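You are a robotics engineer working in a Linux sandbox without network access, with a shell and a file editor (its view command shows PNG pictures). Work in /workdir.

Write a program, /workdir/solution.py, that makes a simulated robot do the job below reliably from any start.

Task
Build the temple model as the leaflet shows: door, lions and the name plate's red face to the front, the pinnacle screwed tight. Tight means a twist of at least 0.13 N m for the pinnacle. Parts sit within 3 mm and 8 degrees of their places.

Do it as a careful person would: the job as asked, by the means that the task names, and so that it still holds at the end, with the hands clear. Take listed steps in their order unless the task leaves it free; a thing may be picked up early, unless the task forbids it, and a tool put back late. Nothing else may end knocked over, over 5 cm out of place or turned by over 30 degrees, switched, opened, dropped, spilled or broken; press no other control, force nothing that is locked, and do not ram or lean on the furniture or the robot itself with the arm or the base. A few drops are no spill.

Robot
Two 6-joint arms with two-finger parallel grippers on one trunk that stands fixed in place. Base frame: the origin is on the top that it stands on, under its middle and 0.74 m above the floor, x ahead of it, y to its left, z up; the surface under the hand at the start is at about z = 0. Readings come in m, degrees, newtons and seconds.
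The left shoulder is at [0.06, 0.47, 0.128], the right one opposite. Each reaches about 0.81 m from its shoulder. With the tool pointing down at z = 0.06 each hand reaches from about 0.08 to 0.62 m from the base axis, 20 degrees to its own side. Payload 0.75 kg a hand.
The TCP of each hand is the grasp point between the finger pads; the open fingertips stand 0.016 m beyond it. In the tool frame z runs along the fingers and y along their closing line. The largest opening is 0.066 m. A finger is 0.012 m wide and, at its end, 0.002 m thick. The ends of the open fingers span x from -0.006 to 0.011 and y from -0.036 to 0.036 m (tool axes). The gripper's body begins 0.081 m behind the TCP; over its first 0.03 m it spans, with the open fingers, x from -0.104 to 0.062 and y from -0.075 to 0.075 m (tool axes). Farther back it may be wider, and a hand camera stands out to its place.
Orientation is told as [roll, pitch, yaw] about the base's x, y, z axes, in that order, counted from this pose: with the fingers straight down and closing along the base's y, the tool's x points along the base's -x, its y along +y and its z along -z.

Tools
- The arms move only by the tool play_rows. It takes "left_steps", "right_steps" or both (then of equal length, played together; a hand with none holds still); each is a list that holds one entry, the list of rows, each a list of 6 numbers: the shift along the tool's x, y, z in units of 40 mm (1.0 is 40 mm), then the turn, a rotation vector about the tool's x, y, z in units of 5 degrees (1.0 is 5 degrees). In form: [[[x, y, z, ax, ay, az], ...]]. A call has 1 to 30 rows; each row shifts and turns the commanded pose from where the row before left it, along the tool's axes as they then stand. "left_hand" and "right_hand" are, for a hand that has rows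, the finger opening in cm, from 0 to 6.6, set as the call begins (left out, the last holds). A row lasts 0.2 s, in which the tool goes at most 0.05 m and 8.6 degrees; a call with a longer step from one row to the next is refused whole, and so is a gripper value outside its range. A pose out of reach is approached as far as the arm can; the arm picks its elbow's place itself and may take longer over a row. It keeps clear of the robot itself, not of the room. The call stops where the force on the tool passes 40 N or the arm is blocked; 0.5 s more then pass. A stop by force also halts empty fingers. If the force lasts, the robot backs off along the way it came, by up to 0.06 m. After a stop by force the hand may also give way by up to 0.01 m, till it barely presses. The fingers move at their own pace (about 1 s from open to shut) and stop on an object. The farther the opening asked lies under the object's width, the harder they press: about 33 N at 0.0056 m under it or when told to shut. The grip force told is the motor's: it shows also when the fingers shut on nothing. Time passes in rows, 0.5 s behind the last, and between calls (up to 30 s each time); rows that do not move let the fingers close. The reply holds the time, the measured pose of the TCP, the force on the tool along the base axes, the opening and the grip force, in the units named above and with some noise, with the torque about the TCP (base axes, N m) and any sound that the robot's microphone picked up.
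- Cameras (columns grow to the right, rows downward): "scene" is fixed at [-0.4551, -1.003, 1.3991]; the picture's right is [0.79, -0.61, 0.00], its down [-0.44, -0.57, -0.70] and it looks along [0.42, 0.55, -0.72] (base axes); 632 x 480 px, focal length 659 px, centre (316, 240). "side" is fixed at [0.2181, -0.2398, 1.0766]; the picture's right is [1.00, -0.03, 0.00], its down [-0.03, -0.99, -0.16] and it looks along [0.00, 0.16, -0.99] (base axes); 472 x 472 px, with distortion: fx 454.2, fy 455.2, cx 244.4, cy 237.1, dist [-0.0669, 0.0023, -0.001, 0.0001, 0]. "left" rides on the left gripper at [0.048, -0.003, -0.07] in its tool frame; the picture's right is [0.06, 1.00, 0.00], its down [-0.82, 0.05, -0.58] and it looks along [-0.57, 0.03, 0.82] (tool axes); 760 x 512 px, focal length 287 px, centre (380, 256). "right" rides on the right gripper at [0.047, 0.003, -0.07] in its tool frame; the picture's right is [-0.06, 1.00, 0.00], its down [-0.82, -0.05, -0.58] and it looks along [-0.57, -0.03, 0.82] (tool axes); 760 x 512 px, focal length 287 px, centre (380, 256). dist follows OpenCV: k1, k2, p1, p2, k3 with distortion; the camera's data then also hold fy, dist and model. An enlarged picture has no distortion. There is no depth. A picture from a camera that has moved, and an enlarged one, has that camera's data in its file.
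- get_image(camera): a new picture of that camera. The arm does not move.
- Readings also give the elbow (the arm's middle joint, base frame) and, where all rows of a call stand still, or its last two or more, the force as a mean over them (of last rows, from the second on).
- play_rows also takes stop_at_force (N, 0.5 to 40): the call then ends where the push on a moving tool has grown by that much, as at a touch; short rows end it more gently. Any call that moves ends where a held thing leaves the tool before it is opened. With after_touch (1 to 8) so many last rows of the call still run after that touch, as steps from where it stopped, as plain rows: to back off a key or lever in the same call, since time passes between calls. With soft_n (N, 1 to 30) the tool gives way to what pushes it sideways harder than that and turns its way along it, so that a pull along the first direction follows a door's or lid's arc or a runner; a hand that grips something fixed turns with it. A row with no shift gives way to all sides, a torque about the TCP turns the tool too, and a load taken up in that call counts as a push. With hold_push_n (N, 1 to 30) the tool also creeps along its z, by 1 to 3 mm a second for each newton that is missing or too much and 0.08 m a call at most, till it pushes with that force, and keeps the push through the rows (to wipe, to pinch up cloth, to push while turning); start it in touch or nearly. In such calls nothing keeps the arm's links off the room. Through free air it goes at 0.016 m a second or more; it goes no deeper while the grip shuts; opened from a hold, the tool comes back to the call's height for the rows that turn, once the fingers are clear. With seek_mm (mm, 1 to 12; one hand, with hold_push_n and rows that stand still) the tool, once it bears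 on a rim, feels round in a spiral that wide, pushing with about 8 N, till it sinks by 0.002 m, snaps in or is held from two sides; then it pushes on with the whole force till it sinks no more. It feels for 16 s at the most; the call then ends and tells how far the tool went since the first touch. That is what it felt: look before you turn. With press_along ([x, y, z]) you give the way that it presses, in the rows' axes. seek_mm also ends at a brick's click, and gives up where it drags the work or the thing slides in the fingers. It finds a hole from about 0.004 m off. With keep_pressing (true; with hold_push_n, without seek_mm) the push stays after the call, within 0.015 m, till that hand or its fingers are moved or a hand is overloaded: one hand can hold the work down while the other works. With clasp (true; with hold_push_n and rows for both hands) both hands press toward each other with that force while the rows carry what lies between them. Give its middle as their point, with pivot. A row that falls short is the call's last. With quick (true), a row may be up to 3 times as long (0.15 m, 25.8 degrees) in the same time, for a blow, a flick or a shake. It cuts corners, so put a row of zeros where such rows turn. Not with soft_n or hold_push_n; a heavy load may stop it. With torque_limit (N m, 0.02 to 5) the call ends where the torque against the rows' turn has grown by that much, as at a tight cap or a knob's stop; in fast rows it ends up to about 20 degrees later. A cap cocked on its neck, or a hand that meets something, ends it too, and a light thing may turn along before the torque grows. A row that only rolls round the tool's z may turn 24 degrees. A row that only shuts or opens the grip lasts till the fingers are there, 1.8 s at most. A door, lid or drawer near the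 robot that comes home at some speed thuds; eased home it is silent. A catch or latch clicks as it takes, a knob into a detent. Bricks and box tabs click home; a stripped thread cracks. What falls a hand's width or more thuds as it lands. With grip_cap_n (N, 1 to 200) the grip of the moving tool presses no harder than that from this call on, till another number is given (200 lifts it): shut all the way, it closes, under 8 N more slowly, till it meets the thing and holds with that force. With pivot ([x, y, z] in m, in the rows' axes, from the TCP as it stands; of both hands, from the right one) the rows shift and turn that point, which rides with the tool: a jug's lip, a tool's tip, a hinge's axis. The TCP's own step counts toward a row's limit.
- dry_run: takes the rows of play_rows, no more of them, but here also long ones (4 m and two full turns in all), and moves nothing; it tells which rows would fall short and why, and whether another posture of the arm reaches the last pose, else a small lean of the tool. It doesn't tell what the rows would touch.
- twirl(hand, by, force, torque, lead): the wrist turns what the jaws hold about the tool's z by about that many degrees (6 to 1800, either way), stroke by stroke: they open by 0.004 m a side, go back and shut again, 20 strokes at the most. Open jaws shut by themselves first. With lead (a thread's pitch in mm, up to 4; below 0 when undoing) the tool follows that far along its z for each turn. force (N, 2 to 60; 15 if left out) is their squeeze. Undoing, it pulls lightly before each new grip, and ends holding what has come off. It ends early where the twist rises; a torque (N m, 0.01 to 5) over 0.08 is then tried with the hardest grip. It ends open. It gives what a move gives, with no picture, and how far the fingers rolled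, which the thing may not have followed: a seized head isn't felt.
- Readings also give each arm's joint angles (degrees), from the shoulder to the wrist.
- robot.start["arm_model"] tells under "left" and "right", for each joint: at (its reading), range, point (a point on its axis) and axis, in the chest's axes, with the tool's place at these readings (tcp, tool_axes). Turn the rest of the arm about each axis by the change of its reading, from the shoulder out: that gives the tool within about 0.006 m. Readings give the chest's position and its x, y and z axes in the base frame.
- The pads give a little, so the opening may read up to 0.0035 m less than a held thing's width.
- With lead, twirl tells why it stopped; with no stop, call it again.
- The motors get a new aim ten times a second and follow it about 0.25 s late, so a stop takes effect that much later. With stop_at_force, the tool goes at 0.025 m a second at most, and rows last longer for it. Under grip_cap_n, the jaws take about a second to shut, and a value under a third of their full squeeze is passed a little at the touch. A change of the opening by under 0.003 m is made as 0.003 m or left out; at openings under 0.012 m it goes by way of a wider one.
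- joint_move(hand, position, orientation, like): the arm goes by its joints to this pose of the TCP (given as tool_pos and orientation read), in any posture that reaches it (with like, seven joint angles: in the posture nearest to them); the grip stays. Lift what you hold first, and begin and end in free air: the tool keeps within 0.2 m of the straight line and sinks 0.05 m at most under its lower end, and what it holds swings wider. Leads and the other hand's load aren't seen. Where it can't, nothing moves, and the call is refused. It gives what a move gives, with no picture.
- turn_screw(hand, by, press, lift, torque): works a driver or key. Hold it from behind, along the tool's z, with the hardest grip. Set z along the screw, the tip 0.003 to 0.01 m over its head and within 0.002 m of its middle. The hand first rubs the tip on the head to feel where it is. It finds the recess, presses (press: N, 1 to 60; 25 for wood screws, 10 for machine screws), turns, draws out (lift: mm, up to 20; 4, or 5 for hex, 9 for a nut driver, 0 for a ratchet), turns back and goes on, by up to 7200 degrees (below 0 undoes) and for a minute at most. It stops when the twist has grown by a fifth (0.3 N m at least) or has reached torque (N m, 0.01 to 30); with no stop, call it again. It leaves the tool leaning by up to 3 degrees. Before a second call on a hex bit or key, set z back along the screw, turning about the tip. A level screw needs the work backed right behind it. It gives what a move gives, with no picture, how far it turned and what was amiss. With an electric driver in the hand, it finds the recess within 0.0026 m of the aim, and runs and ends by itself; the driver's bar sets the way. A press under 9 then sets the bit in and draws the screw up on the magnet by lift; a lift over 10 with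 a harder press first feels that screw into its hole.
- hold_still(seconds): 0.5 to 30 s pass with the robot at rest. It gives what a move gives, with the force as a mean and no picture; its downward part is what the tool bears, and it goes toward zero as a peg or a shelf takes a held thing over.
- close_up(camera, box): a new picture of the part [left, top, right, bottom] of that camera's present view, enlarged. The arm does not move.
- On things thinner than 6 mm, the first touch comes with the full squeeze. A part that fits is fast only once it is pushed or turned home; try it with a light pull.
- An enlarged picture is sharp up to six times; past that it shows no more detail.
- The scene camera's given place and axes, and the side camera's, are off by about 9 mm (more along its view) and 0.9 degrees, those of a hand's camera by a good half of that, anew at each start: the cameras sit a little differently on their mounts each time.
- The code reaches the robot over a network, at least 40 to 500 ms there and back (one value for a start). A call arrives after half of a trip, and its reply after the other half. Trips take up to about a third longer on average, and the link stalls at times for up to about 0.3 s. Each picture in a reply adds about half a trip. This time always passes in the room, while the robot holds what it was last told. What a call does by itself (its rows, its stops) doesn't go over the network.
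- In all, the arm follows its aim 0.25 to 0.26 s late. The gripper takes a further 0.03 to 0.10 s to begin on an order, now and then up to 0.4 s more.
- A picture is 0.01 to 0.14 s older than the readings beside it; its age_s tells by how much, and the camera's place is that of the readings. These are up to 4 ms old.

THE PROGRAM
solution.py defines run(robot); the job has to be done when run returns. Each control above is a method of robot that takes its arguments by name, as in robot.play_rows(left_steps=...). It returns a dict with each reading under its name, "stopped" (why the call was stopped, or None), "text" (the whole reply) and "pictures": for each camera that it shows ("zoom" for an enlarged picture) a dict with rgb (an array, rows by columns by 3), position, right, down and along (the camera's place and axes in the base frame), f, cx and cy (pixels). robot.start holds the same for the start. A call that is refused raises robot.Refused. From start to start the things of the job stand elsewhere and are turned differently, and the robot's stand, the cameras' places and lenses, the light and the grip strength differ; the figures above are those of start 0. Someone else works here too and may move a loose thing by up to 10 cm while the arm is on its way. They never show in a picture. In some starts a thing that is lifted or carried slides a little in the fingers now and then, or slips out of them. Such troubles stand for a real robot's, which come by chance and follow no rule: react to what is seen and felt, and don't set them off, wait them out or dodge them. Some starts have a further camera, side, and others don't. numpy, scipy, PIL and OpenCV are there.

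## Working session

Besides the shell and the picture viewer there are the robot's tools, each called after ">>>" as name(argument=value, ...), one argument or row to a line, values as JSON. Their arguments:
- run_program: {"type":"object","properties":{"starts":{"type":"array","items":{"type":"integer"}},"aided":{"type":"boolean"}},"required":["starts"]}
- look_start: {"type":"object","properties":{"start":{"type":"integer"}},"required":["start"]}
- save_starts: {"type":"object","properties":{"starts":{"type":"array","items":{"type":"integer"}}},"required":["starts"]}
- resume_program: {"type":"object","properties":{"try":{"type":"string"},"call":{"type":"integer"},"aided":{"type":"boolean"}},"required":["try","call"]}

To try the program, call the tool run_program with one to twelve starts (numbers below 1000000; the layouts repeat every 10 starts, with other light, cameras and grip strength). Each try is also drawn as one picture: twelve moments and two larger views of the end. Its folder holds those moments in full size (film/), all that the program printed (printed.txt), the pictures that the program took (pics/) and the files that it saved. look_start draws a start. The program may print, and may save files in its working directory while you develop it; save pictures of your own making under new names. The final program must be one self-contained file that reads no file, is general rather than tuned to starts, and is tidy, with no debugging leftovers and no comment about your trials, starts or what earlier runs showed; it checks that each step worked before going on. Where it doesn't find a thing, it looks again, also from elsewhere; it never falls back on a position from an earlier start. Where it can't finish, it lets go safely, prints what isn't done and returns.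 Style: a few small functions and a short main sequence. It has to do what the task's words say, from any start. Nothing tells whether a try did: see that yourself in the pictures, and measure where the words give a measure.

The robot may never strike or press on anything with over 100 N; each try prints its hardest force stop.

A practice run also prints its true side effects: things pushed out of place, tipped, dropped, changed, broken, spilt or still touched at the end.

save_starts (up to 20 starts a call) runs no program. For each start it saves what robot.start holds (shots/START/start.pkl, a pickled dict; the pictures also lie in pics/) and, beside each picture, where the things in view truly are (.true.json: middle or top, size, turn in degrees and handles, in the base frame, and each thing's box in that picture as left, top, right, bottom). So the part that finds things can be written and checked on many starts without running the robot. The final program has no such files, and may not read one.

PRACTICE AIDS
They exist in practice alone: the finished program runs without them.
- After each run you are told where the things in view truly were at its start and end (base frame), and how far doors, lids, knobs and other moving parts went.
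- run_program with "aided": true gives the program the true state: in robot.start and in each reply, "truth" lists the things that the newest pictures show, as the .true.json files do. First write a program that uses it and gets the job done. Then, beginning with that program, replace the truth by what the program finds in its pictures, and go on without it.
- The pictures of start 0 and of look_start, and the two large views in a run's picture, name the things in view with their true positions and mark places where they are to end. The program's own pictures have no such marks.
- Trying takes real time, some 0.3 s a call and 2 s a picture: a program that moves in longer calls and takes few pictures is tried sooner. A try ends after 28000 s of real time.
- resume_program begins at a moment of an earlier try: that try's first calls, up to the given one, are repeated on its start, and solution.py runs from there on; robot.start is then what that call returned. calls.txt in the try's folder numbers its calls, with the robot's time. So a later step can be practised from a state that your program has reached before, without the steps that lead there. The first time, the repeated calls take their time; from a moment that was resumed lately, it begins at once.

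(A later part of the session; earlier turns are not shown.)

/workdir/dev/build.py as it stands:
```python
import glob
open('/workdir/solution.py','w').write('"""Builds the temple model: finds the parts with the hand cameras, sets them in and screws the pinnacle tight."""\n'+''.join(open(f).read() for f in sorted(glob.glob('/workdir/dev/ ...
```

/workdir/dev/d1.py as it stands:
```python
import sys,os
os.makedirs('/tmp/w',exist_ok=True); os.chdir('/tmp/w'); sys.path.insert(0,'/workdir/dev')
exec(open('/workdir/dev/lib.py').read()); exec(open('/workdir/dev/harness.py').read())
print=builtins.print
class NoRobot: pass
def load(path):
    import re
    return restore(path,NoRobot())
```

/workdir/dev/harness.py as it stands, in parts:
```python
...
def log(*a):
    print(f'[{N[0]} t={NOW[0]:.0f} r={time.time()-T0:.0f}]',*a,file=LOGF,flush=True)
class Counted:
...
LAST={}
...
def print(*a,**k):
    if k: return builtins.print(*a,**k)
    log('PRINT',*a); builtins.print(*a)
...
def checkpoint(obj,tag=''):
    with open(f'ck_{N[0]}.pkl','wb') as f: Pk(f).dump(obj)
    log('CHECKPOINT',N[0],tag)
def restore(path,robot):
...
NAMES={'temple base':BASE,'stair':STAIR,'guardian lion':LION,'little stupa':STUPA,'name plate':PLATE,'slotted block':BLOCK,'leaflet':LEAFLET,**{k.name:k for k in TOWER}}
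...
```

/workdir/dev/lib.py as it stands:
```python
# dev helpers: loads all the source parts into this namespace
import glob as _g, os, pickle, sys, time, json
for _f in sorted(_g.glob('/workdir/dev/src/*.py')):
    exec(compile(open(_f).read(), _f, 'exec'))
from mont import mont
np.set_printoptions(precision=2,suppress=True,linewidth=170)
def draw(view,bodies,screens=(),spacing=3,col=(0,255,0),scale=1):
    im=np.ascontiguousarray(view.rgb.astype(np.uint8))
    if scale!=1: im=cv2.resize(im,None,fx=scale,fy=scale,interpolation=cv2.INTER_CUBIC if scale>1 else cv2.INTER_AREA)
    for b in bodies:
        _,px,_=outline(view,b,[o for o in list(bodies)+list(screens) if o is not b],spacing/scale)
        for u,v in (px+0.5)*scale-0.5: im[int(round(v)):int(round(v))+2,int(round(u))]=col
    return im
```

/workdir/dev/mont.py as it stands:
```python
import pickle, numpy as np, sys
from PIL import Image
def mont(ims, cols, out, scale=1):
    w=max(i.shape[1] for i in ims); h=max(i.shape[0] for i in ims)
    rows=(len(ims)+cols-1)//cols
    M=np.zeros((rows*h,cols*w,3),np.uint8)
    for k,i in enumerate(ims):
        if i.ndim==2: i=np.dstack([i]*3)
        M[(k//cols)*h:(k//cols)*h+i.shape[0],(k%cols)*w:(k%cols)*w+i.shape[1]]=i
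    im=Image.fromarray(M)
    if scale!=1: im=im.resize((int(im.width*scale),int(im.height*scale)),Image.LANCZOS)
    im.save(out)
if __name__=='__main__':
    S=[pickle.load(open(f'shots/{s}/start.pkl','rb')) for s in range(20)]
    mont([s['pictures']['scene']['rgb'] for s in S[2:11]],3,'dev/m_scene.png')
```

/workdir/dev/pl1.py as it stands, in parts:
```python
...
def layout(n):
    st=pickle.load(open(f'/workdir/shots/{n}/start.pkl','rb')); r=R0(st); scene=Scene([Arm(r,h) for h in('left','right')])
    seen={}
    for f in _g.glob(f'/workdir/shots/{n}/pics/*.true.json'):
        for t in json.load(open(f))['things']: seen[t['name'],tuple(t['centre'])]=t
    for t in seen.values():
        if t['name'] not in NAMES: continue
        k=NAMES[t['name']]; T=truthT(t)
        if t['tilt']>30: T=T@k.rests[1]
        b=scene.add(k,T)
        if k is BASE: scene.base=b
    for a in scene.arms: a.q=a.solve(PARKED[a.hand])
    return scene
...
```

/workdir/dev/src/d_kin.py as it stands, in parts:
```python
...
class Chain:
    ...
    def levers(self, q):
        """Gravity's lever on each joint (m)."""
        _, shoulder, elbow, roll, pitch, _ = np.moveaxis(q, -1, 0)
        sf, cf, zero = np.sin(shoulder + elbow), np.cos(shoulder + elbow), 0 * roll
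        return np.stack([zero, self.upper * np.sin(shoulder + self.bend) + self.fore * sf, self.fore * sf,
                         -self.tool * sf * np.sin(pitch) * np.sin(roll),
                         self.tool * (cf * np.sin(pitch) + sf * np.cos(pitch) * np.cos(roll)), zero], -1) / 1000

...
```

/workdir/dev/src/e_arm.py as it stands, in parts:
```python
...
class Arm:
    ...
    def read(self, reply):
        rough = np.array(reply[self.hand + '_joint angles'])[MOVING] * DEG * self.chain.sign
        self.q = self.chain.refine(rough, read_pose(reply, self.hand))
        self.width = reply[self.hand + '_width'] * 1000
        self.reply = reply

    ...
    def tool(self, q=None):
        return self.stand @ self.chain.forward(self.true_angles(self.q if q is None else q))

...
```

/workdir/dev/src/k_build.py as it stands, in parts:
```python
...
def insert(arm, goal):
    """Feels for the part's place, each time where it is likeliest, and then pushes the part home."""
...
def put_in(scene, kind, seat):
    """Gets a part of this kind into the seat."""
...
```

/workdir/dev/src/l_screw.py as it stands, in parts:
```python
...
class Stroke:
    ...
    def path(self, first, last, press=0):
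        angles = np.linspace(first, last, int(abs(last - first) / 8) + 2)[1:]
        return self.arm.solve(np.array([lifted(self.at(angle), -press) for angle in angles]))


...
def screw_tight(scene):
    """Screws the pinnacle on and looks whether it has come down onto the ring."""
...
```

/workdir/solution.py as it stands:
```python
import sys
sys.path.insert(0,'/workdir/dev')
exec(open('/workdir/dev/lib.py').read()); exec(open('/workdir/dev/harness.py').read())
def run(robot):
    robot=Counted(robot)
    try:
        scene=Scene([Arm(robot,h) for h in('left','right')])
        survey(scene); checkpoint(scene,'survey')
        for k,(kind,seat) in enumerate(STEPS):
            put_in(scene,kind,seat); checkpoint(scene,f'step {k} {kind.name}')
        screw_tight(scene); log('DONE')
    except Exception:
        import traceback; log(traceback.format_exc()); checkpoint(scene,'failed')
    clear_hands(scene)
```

```bash
cd /workdir/dev; cat >> harness.py <<'EOF'
PLAYS=[]; _play=Arm.play
def _p(a,aims,**k):
    q0,aim0=a.q,a.aim; r=_play(a,aims,**k); f=sys._getframe(1)
    rec=dict(n=N[0],hand=a.hand,who=f.f_code.co_name,free=f.f_locals.get('free'),q0=q0,aim0=aim0,aims=np.array(aims),q=a.q,ok=r,load=a.load and a.load.kind.name,lev=a.chain.levers(a.q))
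    with open('plays.pkl','ab') as o: pickle.dump(rec,o)
    extra=[l for l in a.reply['text'].split('\n') if not l.startswith(('t:','left_','right_','chest','truth'))]
    if extra and extra!=LAST.get('extra') and 'all' not in extra[0][:40]: log('EXTRA',str(extra)[:300])
    LAST['extra']=extra
    return r
Arm.play=_p
_lal2=look_at_load
def look_at_load(arm,cov):
    T=arm.load.T; _snap=arm.snap; got=[]
    arm.snap=lambda *a:got.append(_snap(*a)) or got[0]
    try: _lal2(arm,cov)
    finally: del arm.snap
    v=got[0]; cv2.imwrite(f'load_{N[0]}.jpg',v.rgb,[1,97])
    with open('loads.pkl','ab') as o: pickle.dump(dict(n=N[0],kind=arm.load.kind.name,f=v.f,centre=v.centre,cam=v.T,tool=arm.tool(v.q),width=arm.width,before=T,after=arm.load.T,cov=cov,table=arm.table,truth=[t for t in arm.robot.truth if NAMES.get(t['name']) is arm.load.kind]),o)
EOF
cat > res.py <<'EOF'
import sys
# res.py RUN_DIR CALL FIRST LAST : writes a dev solution that goes on from a checkpoint
d,call,first,last=sys.argv[1:5]
open('/workdir/solution.py','w').write(f'''import sys
sys.path.insert(0,'/workdir/dev')
exec(open('/workdir/dev/lib.py').read()); exec(open('/workdir/dev/harness.py').read())
def run(robot):
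    robot=Counted(robot)
    try:
        scene=restore('/workdir/runs/{d}/ck_{call}.pkl',robot)
        for k,(kind,seat) in list(enumerate(STEPS))[{first}:{last}+1]:
            put_in(scene,kind,seat); checkpoint(scene,f'step {{k}} {{kind.name}}')
        if {last}>13: screw_tight(scene)
        log('DONE')
    except Exception:
        import traceback; log(traceback.format_exc()); checkpoint(scene,'failed')
''')
EOF
python res.py 020_start46 485 13 13; sed -i "s/^def dry/def dry/; s/    for a in scene.arms: a.q=/    if scene.base is None: scene.base=scene.add(BASE,flat(328,-150))\n    for a in scene.arms: a.q=/" pl1.py; python - <<'EOF'
import pickle
st=pickle.load(open('/workdir/shots/0/start.pkl','rb')); print(st['text'][:600])
EOF
```

```text
t: 0.0
left_tool_pos: [0.3268, 0.1319, 0.2202]
left_orientation: [0.7, 0.6, -0.5]
left_wrist_force: [0.3, -0.2, 1.0]
left_torque: [0.04, 0.02, 0.01]
left_width: 0.0661
left_grasp_force: 0.1
left_joint angles: [51.7, 14.8, 0.0, 71.9, 0.1, 94.2, 51.2]
left_elbow: [0.1431, 0.3651, 0.4031]
right_tool_pos: [0.328, -0.1294, 0.2209]
right_orientation: [-0.7, 0.6, 0.3]
right_wrist_force: [0.3, 0.3, 0.0]
right_torque: [0.03, 0.0, 0.04]
right_width: 0.0661
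right_grasp_force: 0.1
right_joint angles: [51.8, 15.4, 0.0, 70.9, 0.1, 94.6, 51.5]
right_elbow: [0.145, -0.362, 0.401]
chest position: [0.0001, -0.0
```

>>> resume_program(
  try="020_start46",
  call=485,
  aided=true,
)

```text
start 46: the program ran to its end; ended at 998 s after 60 calls; force stops 0; side effects: none; picture: runs/021_start46/film.png
truly, at the start (base frame, m): stair middle [0.244, 0.015, 0.025], turned -89.0 degrees; guardian lion middle [0.361, 0.044, 0.025], turned -78.0 degrees; guardian lion middle [0.133, 0.073, 0.025], turned -130.0 degrees; little stupa middle [0.525, 0.209, 0.025], turned 100.0 degrees; little stupa middle [0.484, -0.052, 0.025], turned -101.0 degrees; name plate middle [0.526, 0.046, 0.02], turned -88.0 degrees; ground storey middle [0.497, 0.14, 0.041], turned -26.0 degrees; large roof middle [0.247, -0.372, 0.015], turned 92.0 degrees; middle storey middle [0.309, 0.207, 0.03], turned 164.0 degrees; middle roof middle [0.407, -0.398, 0.013], turned -153.0 degrees; top storey middle [0.162, -0.099, 0.032], turned -120.0 degrees; small roof middle [0.294, -0.572, 0.013], turned -6.0 degrees; lotus ring middle [0.45, -0.514, 0.004], turned 35.0 degrees; pinnacle middle [0.204, -0.485, 0.02], turned -124.0 degrees; temple base middle [0.328, -0.15, 0.033], turned -90.0 degrees; slotted block middle [0.526, 0.046, 0.007], turned -88.0 degrees
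truly, at the end (base frame, m): stair middle [0.298, -0.15, 0.037], turned -90.0 degrees; guardian lion middle [0.264, -0.111, 0.037], turned -90.0 degrees; guardian lion middle [0.265, -0.188, 0.037], turned -90.0 degrees; little stupa middle [0.265, -0.232, 0.037], turned 180.0 degrees; little stupa middle [0.264, -0.067, 0.037], turned 90.0 degrees; name plate middle [0.229, -0.15, 0.024], turned -90.0 degrees; ground storey middle [0.365, -0.15, 0.095], turned -90.0 degrees; large roof middle [0.366, -0.15, 0.111], turned 89.0 degrees; middle storey middle [0.366, -0.15, 0.155], turned 89.0 degrees; middle roof middle [0.366, -0.15, 0.16], turned 179.0 degrees; top storey middle [0.365, -0.15, 0.205], turned -180.0 degrees; small roof middle [0.365, -0.151, 0.207], turned -89.0 degrees; lotus ring middle [0.366, -0.15, 0.224], turned 36.0 degrees; pinnacle middle [0.365, -0.15, 0.252], turned 46.0 degrees; temple base middle [0.329, -0.15, 0.033], turned -90.0 degrees; leaflet middle [0.645, -0.228, 0.133], turned -91.0 degrees
```

```bash
cd /workdir/dev; ls; wc -l src/*.py; ls ../runs 2>/dev/null | tail -5; ls /workdir
```

```text
__pycache__
_e.py
a1.py
a2.py
a3.py
build.py
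c1.py
cal.pkl
cal_20.pkl
cal_21.pkl
cal_22.pkl
cal_23.pkl
cal_25.pkl
cal_26.pkl
cal_27.pkl
cal_28.pkl
cal_29.pkl
col.pkl
d1.py
e1.py
e2.py
ed.py
err.pkl
err2.pkl
f1.py
fake.py
harness.py
kin.py
lib.py
log.txt
m.png
m2.png
m3.py
m_scene.png
main_dev.py
measure.py
measure2.py
mont.py
o1.txt
o2.txt
old
p1.py
p2.py
params.json
pl1.py
plot.py
pmodels.py
res.py
s1.py
s2.py
s3.py
s4.py
s5.py
s6.py
show.py
src
st1.py
sum5.py
summ.py
survey.py
t1.py
  182 src/a_geometry.py
  146 src/b_models.py
  166 src/c_vision.py
   79 src/d_kin.py
  186 src/e_arm.py
  119 src/f_scene.py
  142 src/g_plan.py
  130 src/h_search.py
   84 src/i_work.py
  222 src/j_survey.py
  248 src/k_build.py
  100 src/l_screw.py
   28 src/m_main.py
 1832 total
020_start46
020_start47
020_start48
020_start49
021_start46
dev
pics
runs
shots
solution.py
start0
```

```bash
cd /workdir/dev; cat src/a_geometry.py src/b_models.py
```

```text
import functools
import itertools

import cv2
import numpy as np
from scipy.linalg import block_diag
from scipy.spatial import ConvexHull
from scipy.spatial.transform import Rotation

# ---------------------------------------------------------------- poses (mm, radians)

DEG = np.pi / 180
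UP = np.array([0.0, 0, 1])
RANDOM = np.random.default_rng(0)
inv, norm = np.linalg.inv, np.linalg.norm


def rot(vector):
    return cv2.Rodrigues(np.asarray(vector, float))[0]


def rotvec(R):
    return Rotation.from_matrix(R).as_rotvec()


def pose(p=(0, 0, 0), R=np.eye(3)):
    T = np.eye(4)
    T[:3, :3], T[:3, 3] = R, p
    return T


def flat(x, y, z=0.0, yaw=0.0):
    return pose((x, y, z), rot(UP * yaw))


def apply(T, points):
    return np.asarray(points, float) @ T[:3, :3].T + T[:3, 3]


def nudged(T, twist):
    """T shifted and turned about its own origin, along the room's axes."""
    return pose(T[:3, 3] + twist[:3], rot(twist[3:]) @ T[:3, :3])


def gap(A, B):
    """The twist that takes B to A."""
    return np.r_[A[:3, 3] - B[:3, 3], rotvec(A[:3, :3] @ B[:3, :3].T)]


def lifted(T, height):
    return pose(UP * height) @ T


def yaw_of(T):
    return np.arctan2(T[1, 0] - T[0, 1], T[0, 0] + T[1, 1])


def unit(v):
    return v / (norm(v, axis=-1, keepdims=True) + 1e-12)


def spread(n):
    """n numbers in [0, 1), of which those under any bound are evenly spaced."""
    return (np.arange(n) * 0.6180339887) % 1


# ---------------------------------------------------------------- shapes made of convex solids

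class Solid:
    """The convex hull of some points, with a colour and a radius on its edges."""

    def __init__(self, points, colour=None, radius=0.0):
        self.hull = ConvexHull(np.asarray(points, float))
        self.colour, self.radius = colour, radius
        self.points = self.hull.points[self.hull.vertices]
        self.planes = np.unique(self.hull.equations.round(5), axis=0)
        self.middle = self.points.mean(0)
        self.reach = norm(self.points - self.middle, axis=1).max()

    def depth(self, points):
        """How far points lie inside (below 0: outside)."""
        return -(points @ self.planes[:, :3].T + self.planes[:, 3]).max(1)

    def hides(self, eye, points):
        ray = points - eye
        length = norm(ray, axis=1)
        near = norm(np.cross(ray, self.middle - eye), axis=1) < self.reach * length
        start = self.planes[:, :3] @ eye + self.planes[:, 3] + 0.02
        slope = ray[near] @ self.planes[:, :3].T + 1e-12
        cut = -start / slope
        enter = np.where(slope < 0, cut, 0).max(1, initial=0)
        leave = np.where(slope > 0, cut, 1).min(1, initial=1)
        near[near] = enter < leave
        return near

    def edge_samples(self):
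        """Rows of: point, direction, the two face normals, length, radius."""
        hull, rows = self.hull, []
        for face, corner in itertools.product(range(len(hull.simplices)), range(3)):
            other = hull.neighbors[face, corner]
            n1, n2 = hull.equations[face, :3], hull.equations[other, :3]
            a, b = hull.points[np.delete(hull.simplices[face], corner)]
            length = norm(b - a)
            if other > face and n1 @ n2 < 0.9999 and length > 0.3:
                n = int(length / 0.6) + 1
                along = a + np.outer((np.arange(n) + 0.5) / n, b - a)
                rest = np.r_[(b - a) / length, n1, n2, length / n, self.radius]
                rows.append(np.c_[along, np.tile(rest, (n, 1))])
        return np.vstack(rows)

    def face_samples(self, pitch):
        """Rows of: point, normal, area, colour."""
        corners = self.hull.points[self.hull.simplices]
        area = norm(np.cross(corners[:, 1] - corners[:, 0], corners[:, 2] - corners[:, 0]), axis=1) / 2
        n = int(area.sum() / pitch ** 2) + 1
        face = np.searchsorted(np.cumsum(area), (np.arange(n) + 0.5) / n * area.sum())
        u, v = np.sqrt((np.arange(n) * 0.7548776662) % 1), (np.arange(n) * 0.5698402910) % 1
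        points = np.einsum('nk,nkd->nd', np.c_[1 - u, u * v, u * (1 - v)], corners[face])
        colour = -1 if self.colour is None else self.colour
        return np.c_[points, self.hull.equations[face, :3], np.full(n, area.sum() / n), np.full(n, colour)]


def box(x, y, z, colour=None, radius=0.0):
    """x, y, z are (from, to); a single number is a width about the axis."""
    x, y = [(-s / 2, s / 2) if np.isscalar(s) else s for s in (x, y)]
    return Solid(list(itertools.product(x, y, z)), colour, radius)


def lathe(profile, colour=None, sides=32, at=(0, 0), phase=0.0):
    """A convex profile of (radius, height) turned about an upright axis."""
    turn = (np.arange(sides) + phase) * 2 * np.pi / sides
    return Solid([(at[0] + r * np.cos(a), at[1] + r * np.sin(a), z) for r, z in profile for a in turn], colour)


def ball(middle, radii, colour):
    ring = [(np.cos(a), np.sin(a)) for a in np.linspace(-82, 82, 10) * DEG]
    return Solid(lathe(ring, sides=18).points * radii + middle, colour)


def turned(solid, yaw):
    return Solid(apply(flat(0, 0, 0, yaw), solid.points), solid.colour, solid.radius)


class Shape:
    """Solids, with points sampled on their edges and faces."""

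    def __init__(self, solids):
        self.solids = solids
        self.points = np.vstack([s.points for s in solids])
        low, high = self.points.min(0), self.points.max(0)
        self.middle, self.size = (low + high) / 2, high - low
        self.reach = norm(self.points - self.middle, axis=1).max()

    def edges(self):
        rows = np.vstack([s.edge_samples() for s in self.solids])
        at, n1, n2 = rows[:, :3], 0.02 * rows[:, 6:9], 0.02 * rows[:, 9:12]
        abuts = np.maximum(self.depth(at + n1 - n2), self.depth(at + n2 - n1)) > 0.015
        seam = abuts & (self.depth(at + n1 + n2) < 0)
        return rows[(self.depth(at) < 0.02) & ~seam]

    def faces(self):
        rows = np.vstack([s.face_samples(self.reach / 30) for s in self.solids])
        return rows[(self.depth(rows[:, :3] + 0.02 * rows[:, 3:6]) < 0) & (rows[:, 7] >= 0)]

    def cloud(self):
        """Points all over the surface, for telling how near the hand comes."""
        pitch = max(3.0, self.reach / 20)
        edges = self.edges[(self.edges[:, 6:9] * self.edges[:, 9:12]).sum(1) < 0.8]
        faces = np.vstack([s.face_samples(pitch) for s in self.solids])[:, :3]
        return np.vstack([edges[spread(len(edges)) < edges[:, 12] / pitch * 1.5, :3], faces[self.depth(faces) < 0.01]])

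    def depth(self, points):
        return np.max([s.depth(points) for s in self.solids], axis=0)

    def hides(self, eye, points):
        hidden = np.zeros(len(points), bool)
        for solid in self.solids:
            hidden[~hidden] = solid.hides(eye, points[~hidden])
        return hidden


# ---------------------------------------------------------------- the kit (x points to the temple's back)

GOLD, RED, PALE, DARK, WOOD, COPPER = range(6)
SKIN = 0.06
PLATE_TOP, TERRACE_TOP, TOWER_X, POCKET_DEPTH, THREAD = 17.2, 53.0, 36.7, 6.0, 4.4


class Kind:
    """A sort of part.

    It looks the same in so many turns (0: round). Each grip is a place for the pads, the angles of their closing line,
    and the part's width there. A part goes in by so much from the first touch; the next one comes to rest on its top."""

    def __init__(self, name, solids, turns=1, grips=(), goes_in=0.0, top=None):
        self.name, self.shape, self.turns = name, Shape(solids), turns
        self.grips, self.goes_in, self.top = grips, goes_in, top

    def period(self, T):
        """After how many degrees about the upright the part looks the same again, posed like this."""
        return 360 // (self.turns or 360) if abs(T[2, 2]) > 0.99 else 360

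    def hull(self):
        return Solid(self.shape.points)

    def rests(self):
        """The ways in which it can rest on the table, upright first."""
        faces, hull, rests = self.shape.faces, self.hull, [np.eye(4)]
        middle = np.average(faces[:, :3], 0, faces[:, 6])
        heights = -hull.planes[:, :3] @ middle - hull.planes[:, 3]
        for normal, height in sorted(zip(hull.planes[:, :3], heights), key=lambda face: face[1]):
            alike = [flat(0, 0, 0, 2 * np.pi * k / (self.turns or 36))[:3, :3] @ normal for k in range(self.turns or 36)]
            fresh = all((alike @ -T[2, :3]).max() < np.cos(12 * DEG) for T in rests)
            if fresh and height < 1.4 * middle[2] and hull.depth((middle + normal * height)[None])[0] > -0.03:
                normal = normal if self.turns else np.array([norm(normal[:2]), 0, normal[2]])
                R = Rotation.align_vectors([-UP], [normal])[0].as_matrix()
                rests.append(pose(UP * height - R @ middle, R))
        return rests


def mark(x, y, z, colour=None):
    """The mouth of a hole, or a painted patch, on a level face."""
    return box(x, y, (z - 1, z + SKIN), colour)


def make_base():
    solids = [box(233, 216, (0, PLATE_TOP), DARK), box((25.7, 47.7), 22, (TERRACE_TOP, 64.2), WOOD, 0.8)]
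    for half, low, high in ((67.45, PLATE_TOP, 29.1), (54.8, 29.1, 41)):
        solids += [box((TOWER_X - half, -5.7), y, (low, high), RED) for y in ((-half, -13.75), (13.75, half))]
        solids.append(box((-5.7, TOWER_X + half), 2 * half, (low, high), RED))
    solids.append(box((-5.7, 79.1), 84.7, (41, TERRACE_TOP), RED))
    solids += [mark((-76.2, -52.8), (y - 11.7, y + 11.7), PLATE_TOP) for y in (-83, -39, 39, 83)]
    solids += [mark((-102.65, -98.35), 81.6, PLATE_TOP), mark((-54.7, -30.75), 27.5, PLATE_TOP)]
    return Kind('base', solids)


def make_stair():
    side = [(-23.5, 0), (23.5, 0), (23.5, 49.3), (14.3, 49.3), (-23.5, 17.2)]
    solids = [Solid([(x, s * y, z) for x, z in side for y in (9.7, 13)], PALE, 0.5) for s in (-1, 1)]
    tops = np.r_[0, 11.3 + 6.2 * np.arange(6)]
    solids += [box((-23.5 + 7.85 * k, 23.5), 19.4, tops[k:k + 2], PALE) for k in range(6)]
    return Kind('stair', solids, 1, [((10, 0, 39), (0, 180), 26), ((0, 0, 10), (90, 270), 47)], 41 - PLATE_TOP + POCKET_DEPTH)


def make_lion():
    solids = [box(22, 22, (0, 16.7), GOLD, 0.7), ball((3.9, 0, 22.7), (6.8, 7.8, 5.4), GOLD),
              ball((-1.3, 0, 31), (6.3, 6.8, 10), GOLD), ball((-0.7, 0, 41.8), (6.3, 8.7, 8.6), COPPER),
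              ball((-6.1, 0, 42.9), (3.8, 5.5, 4.7), GOLD), ball((9, 0, 32.4), (1.8, 2, 7.5), COPPER)]
    solids += [lathe([(2.1, 16.7), (2.1, 30.5)], GOLD, 8, (-6.1, y)) for y in (-4.6, 4.6)]
    return Kind('lion', solids, 1, [((0, 0, 13.5), SQUARE, 22)], POCKET_DEPTH)


def make_stupa():
    solids = [box(22, 22, (0, 16), PALE, 0.7), lathe([(8.4, 16), (10.5, 22.4), (9.5, 25.6), (7.9, 28.9)], PALE, 24),
              lathe([(3, 28.9), (5.1, 34.8), (2.8, 37.7)], GOLD, 16), lathe([(3.8, 38.8), (2.4, 43), (0.5, 49.5)], GOLD, 16)]
    return Kind('stupa', solids, 4, [((0, 0, 13.5), SQUARE, 22)], POCKET_DEPTH)


def make_plate():
    solids = [box(2.8, 80, (0, 30), GOLD, 0.3), box((-1.4 - SKIN, 0), 75.2, (12, 27.8), RED)]
    return Kind('name plate', solids, 1, [((0, y, 21), (90, 270), 2.8) for y in (0, -30, 30)], POCKET_DEPTH)


def make_storey(name, width, height, tenon, tenon_top, extra=(), turns=4):
    solids = [box(width, width, (0, height), RED, 0.5), box(tenon, tenon, (height, tenon_top), WOOD, 0.8), *extra]
    grips = [((0, 0, height + 8), SQUARE, tenon)]
    return Kind(name, solids, turns, grips, 11.3, height)


def make_roof(name, width, collar, hole, height, goes_in):
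    slope = [(sx * a / 2, sy * a / 2, z) for a, z in ((width, 3.2), (collar, height - 9.6)) for sx in (-1, 1) for sy in (-1, 1)]
    solids = [box(width, width, (0, 3.2), RED), Solid(slope, GOLD), box(collar, collar, (height - 9.6, height), DARK),
              mark(hole, hole, height, DARK)]
    return Kind(name, solids, 4, [((0, 0, height - 2.5), SQUARE, collar)], goes_in, height)


SQUARE, ROUND = (0, 90, 180, 270), range(0, 360, 30)
BASE, STAIR, LION, STUPA, PLATE = make_base(), make_stair(), make_lion(), make_stupa(), make_plate()
GROUND = make_storey('ground storey', 54.2, 41.7, 17.9, 81.9, [box((-27.1 - SKIN, 0), 17, (0.5, 22), GOLD)], 1)
MIDDLE = make_storey('middle storey', 42.2, 21.8, 13.8, 59)
TOP = make_storey('top storey', 32.1, 21.8, 10.8, 45.2, [lathe([(2.95, 45.2), (2.95, 62.7), (1.8, 63.9)], PALE, 24)])
LARGE_ROOF = make_roof('large roof', 125.1, 46.1, 18.3, 28.8, 40.2)
MIDDLE_ROOF = make_roof('middle roof', 99.1, 35.7, 14.3, 25.6, 37.2)
SMALL_ROOF = make_roof('small roof', 76.1, 24, 11.5, 24.9, 23.4)
RING = Kind('lotus ring', [lathe([(12.55, 0), (12.55, 6.8), (3.8, 8)], COPPER), lathe([(3.65, 7), (3.65, 8 + SKIN)], None, 24)],
            0, [((0, 0, 6.5), ROUND, 25)], 17.2, 8 + THREAD)
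PINNACLE = Kind('pinnacle', [lathe([(11.5, 0), (11.5, 12.3), (3.7, 18)], GOLD), lathe([(3.7, 18), (8.4, 22.2), (3.9, 27.2)], GOLD),
                             lathe([(3.9, 27.2), (5.4, 31), (0.9, 40)], GOLD)], 0, [((0, 0, 7), ROUND, 23)], 9.5 - THREAD, 40)
BLOCK = Kind('slotted block', [box(x, 60, (0, 14), WOOD, 0.8) for x in ((-18, -2), (2, 18))], 2)
LEAFLET = Kind('leaflet', [Solid([(x, y, z) for x, z in ((-96.5, 0), (96.5, 0), (52, 265)) for y in (-210, 210)], PALE)])
TOWER = [GROUND, LARGE_ROOF, MIDDLE, MIDDLE_ROOF, TOP, SMALL_ROOF, RING, PINNACLE]
SUNK = PLATE_TOP - POCKET_DEPTH
FRONT_ROW = [(STAIR, flat(-30.2, 0, SUNK)), (LION, flat(-64.5, 39, SUNK)), (LION, flat(-64.5, -39, SUNK)),
             (STUPA, flat(-64.5, 83, SUNK)), (STUPA, flat(-64.5, -83, SUNK)), (PLATE, flat(-100.5, 0, SUNK))]
STEPS = FRONT_ROW + [(kind, flat(TOWER_X, 0, TERRACE_TOP + sum(below.top for below in TOWER[:k]))) for k, kind in enumerate(TOWER)]

# Where the front differs from the other sides: points on it, their colour, and the number of sides.
FRONTS = {GROUND: ([(-27.5, y, z) for y in (-4, 4) for z in (4, 7, 10, 29, 32)], GOLD, 4),
          PLATE: ([(-1.8, y, z) for y in (-28, -10, 10, 28) for z in (14.5, 25)], RED, 2)}


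# ---------------------------------------------------------------- the gripper (in the tool's frame)

PADS = np.array([3.0, 0, 11])
GRIPPER_BODY = [box((-25, 25), 150, (-112, -68)), box((-60, 45), 90, (-235, -95)), box((-104, -55), 46, (-140, -93)),
                box((25, 70), 36, (-105, -62))]


def finger_solids(width, sections):
    """Both fingers, from sections of (z, x from, x to, inner y, outer y)."""
    return [Solid([(x, side * (width / 2 + y), z) for z, x0, x1, y0, y1 in pair for x in (x0, x1) for y in (y0, y1)])
            for side in (-1, 1) for pair in zip(sections, sections[1:])]


@functools.lru_cache(None)
def fingers(width):
    return Shape(finger_solids(width, [(16, -3, 9.5, 0, 2), (-14, -13.5, 14, 1, 20), (-41, -28, 28, 2, 28), (-68, -28, 25, 2, 28)]))


def fingertips(width):
    shape = Shape(finger_solids(width, [(16, -1.4, 8.6, 0, 1.6), (-14, -12.6, 13.1, 3.25, 19.5)]))
    shape.edges = shape.edges[shape.edges[:, 2] > -6]
    return shape
```

```bash
cd /workdir/dev; cat src/c_vision.py
```

```text
# ---------------------------------------------------------------- fitting shapes to pictures

def camera_pose(data):
    u, _, v = np.linalg.svd(np.c_[data['right'], data['down'], data['along']])
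    return pose(np.array(data['position']) * 1000, u @ v)


def carried(frame, lever):
    """Takes a twist in a frame's axes to one in the room's axes, at a point this far from the frame's origin."""
    return np.block([[frame, np.cross(frame.T, lever).T], [0 * frame, frame]])


def doubt(shifts, turns, frame=np.eye(3), lever=(0, 0, 0)):
    """The covariance of a pose that may shift (mm) and turn (degrees) in a frame."""
    A = carried(frame, lever)
    return A @ np.diag(np.r_[np.ones(3) * shifts, np.ones(3) * turns * DEG] ** 2) @ A.T


class Body:
    """A shape at a pose in the room."""

    def __init__(self, shape, T, kind=None):
        self.shape, self.T, self.kind, self.placed = shape, T, kind, False

    @property
    def middle(self):
        return apply(self.T, self.shape.middle)

    @property
    def points(self):
        return apply(self.T, self.shape.points)

    @property
    def upright(self):
        return self.T[2, 2] > 0.9


class View:
    """A hand camera's picture, with the arm's angles and the shapes that rode before the lens."""

    def __init__(self, data, arm, q):
        self.rgb = np.asarray(data['rgb'], np.uint8)
        self.f, self.centre = data['f'], np.array([data['cx'], data['cy']]) - 0.5
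        self.size = np.array(self.rgb.shape[1::-1])
        self.arm, self.q, self.riders = arm, q, arm.riders()
        self.refresh()

    def refresh(self):
        """Takes up the arm's latest calibration."""
        self.T, tool = self.arm.camera(self.q), self.arm.tool(self.q)
        self.blind = [Body(shape, tool @ T) for shape, T in self.riders]

    def local(self, points):
        return (points - self.T[:3, 3]) @ self.T[:3, :3]

    def project(self, points):
        local = self.local(points)
        return local[..., :2] / np.maximum(local[..., 2:], 1) * self.f + self.centre

    def scale(self, point):
        """Pixels for each millimetre there."""
        local = self.local(point)
        return self.f / np.sqrt(norm(local) * max(local[2], 20))

    def sees(self, points, screens):
        pixels = self.project(points)
        seen = ((pixels > 3) & (pixels < self.size - 4)).all(-1) & (self.local(points)[:, 2] > 10)
        seen[seen] = ~hidden(self.T[:3, 3], points[seen], screens)
        return seen


def hidden(eye, points, screens):
    found = np.zeros(len(points), bool)
    ray = unit(points - eye)
    for body in screens:
        near = ~found & (norm(np.cross(ray, body.middle - eye), axis=1) < body.shape.reach)
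        if near.any():
            back = inv(body.T)
            found[near] = body.shape.hides(apply(back, eye), apply(back, points[near]))
    return found


def visible_edges(shape, eye, pitch):
    """Points and directions on the edges that show from the eye, in the shape's frame."""
    rows = shape.edges
    sight = unit(eye - rows[:, :3])
    face1, face2 = (sight * rows[:, 6:9]).sum(1), (sight * rows[:, 9:12]).sum(1)
    crease = ((rows[:, 6:9] * rows[:, 9:12]).sum(1) < 0.8) & (np.minimum(face1, face2) > 0.08)
    rim = face1 * face2 < 0
    length = rows[:, 12] * np.sqrt(1.001 - (sight * rows[:, 3:6]).sum(1) ** 2)
    keep = (crease | rim) & (spread(len(rows)) < length / pitch)
    keep[keep] = ~shape.hides(eye, rows[keep, :3])
    rows, sight, rim = rows[keep], sight[keep], rim[keep]
    both = rows[:, 6:9] + rows[:, 9:12]
    outward = np.cross(sight, rows[:, 3:6])
    outward = unit(np.where(rim[:, None], outward * np.sign((outward * both).sum(1))[:, None], both))
    return rows[:, :3] + rows[:, 13:14] * (outward - both), rows[:, 3:6]


def outline(view, body, screens, spacing):
    """The body's visible edges: places in the room, pixels, and normals in the picture."""
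    eye = apply(inv(body.T), view.T[:3, 3])
    points, along = visible_edges(body.shape, eye, spacing / view.scale(body.middle))
    points, along = apply(body.T, points), along @ body.T[:3, :3].T
    seen = view.sees(points, [b for b in [*view.blind, *screens] if b is not body])
    pixels = view.project(points[seen])
    return points[seen], pixels, unit(view.project(points[seen] + 0.1 * along[seen]) - pixels)[:, ::-1] * (1, -1)


def edge_offsets(view, pixels, normals, reach):
    """How far along each normal the picture's edge lies (pixels), and how clear it is (0 to 1)."""
    step = max(0.7, reach / 10)
    count = int(reach / step) + 2
    offsets = np.arange(-count, count + 1) * step
    line = pixels[:, None] + normals[:, None] * offsets[:, None]
    aside = normals[:, None, ::-1] * (1, -1)
    profile = np.mean([cv2.remap(view.rgb, (line + k * aside).astype(np.float32), None, cv2.INTER_LINEAR,
                                 borderMode=cv2.BORDER_REPLICATE) for k in (-3, -1.5, 0, 1.5, 3)], axis=0, dtype=np.float32)
    slope = norm(profile[:, 2:] - profile[:, :-2], axis=2) / (profile[:, 1:-1].mean(2) + 60)
    before, here, after = slope[:, :-2], slope[:, 1:-1], slope[:, 2:]
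    peak = (here >= before) & (here > after)
    clear = here ** 2 / (here ** 2 + 0.09 ** 2)
    merit = peak * clear * here ** 0.3 * np.exp(-(offsets[2:-2] / reach) ** 2 * 1.5)
    best = np.arange(len(pixels)), merit.argmax(1)
    fine = (after - before)[best] / (4 * here - 2 * before - 2 * after + 1e-9)[best]
    return offsets[2:-2][best[1]] + np.clip(fine, -0.5, 0.5) * step, (peak * clear)[best]


def edge_terms(view, body, screens, reach_mm):
    """Normal equations for the body's twist from one view, and for each edge point whether it was found."""
    scale = view.scale(body.middle)
    points, pixels, normals = outline(view, body, screens, np.clip(body.shape.reach * scale / 40, 3, 7))
    if len(points) < 5:
        return np.zeros((6, 6)), np.zeros(6), np.zeros(0)
    reach = max(2.0, reach_mm * scale)
    offsets, clear = edge_offsets(view, pixels, normals, reach)
    local = view.local(points)
    pull = np.c_[normals, -(normals * local[:, :2]).sum(1) / local[:, 2]] * (view.f / local[:, 2:]) @ view.T[:3, :3].T
    J = np.c_[pull, np.cross(points - body.T[:3, 3], pull)]
    weight = clear / (1 + (offsets / (0.3 * reach)) ** 2) ** 2 / np.hypot(0.8, 0.2 * scale) ** 2 * min(1, 45 / len(points))
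    return J.T @ (J * weight[:, None]), J.T @ (offsets * weight), clear * (np.abs(offsets) < max(1.0, 0.3 * scale))


def fit(views, body, screens, covariance, reach=2.5):
    """Moves the body till its edges lie on the pictures' edges; returns the share of them that were found."""
    first, prior = body.T, inv(covariance)
    for distance in np.geomspace(reach, 0.55, 5 + int(1.5 * reach)):
        H, g, found = zip(*[edge_terms(view, body, screens, distance) for view in views])
        H, g, found = sum(H), sum(g), np.concatenate(found)
        body.T = nudged(body.T, 1.25 * np.linalg.solve(H + prior, g + prior @ gap(first, body.T)))
    return found.sum() / (len(found) + 8)


def refit(view, body, screens, covariance, tries, good=0.62):
    """Fits, and again from poses round the best so far, till one matches well."""
    best = fit([view], body, screens, covariance)
    for twist in RANDOM.multivariate_normal(np.zeros(6), covariance / 2, tries):
        if best > good:
            break
        trial = Body(body.shape, nudged(body.T, twist))
        match = fit([view], trial, screens, covariance, 4)
        if match > best + 0.03:
            best, body.T = match, trial.T
    return best
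```

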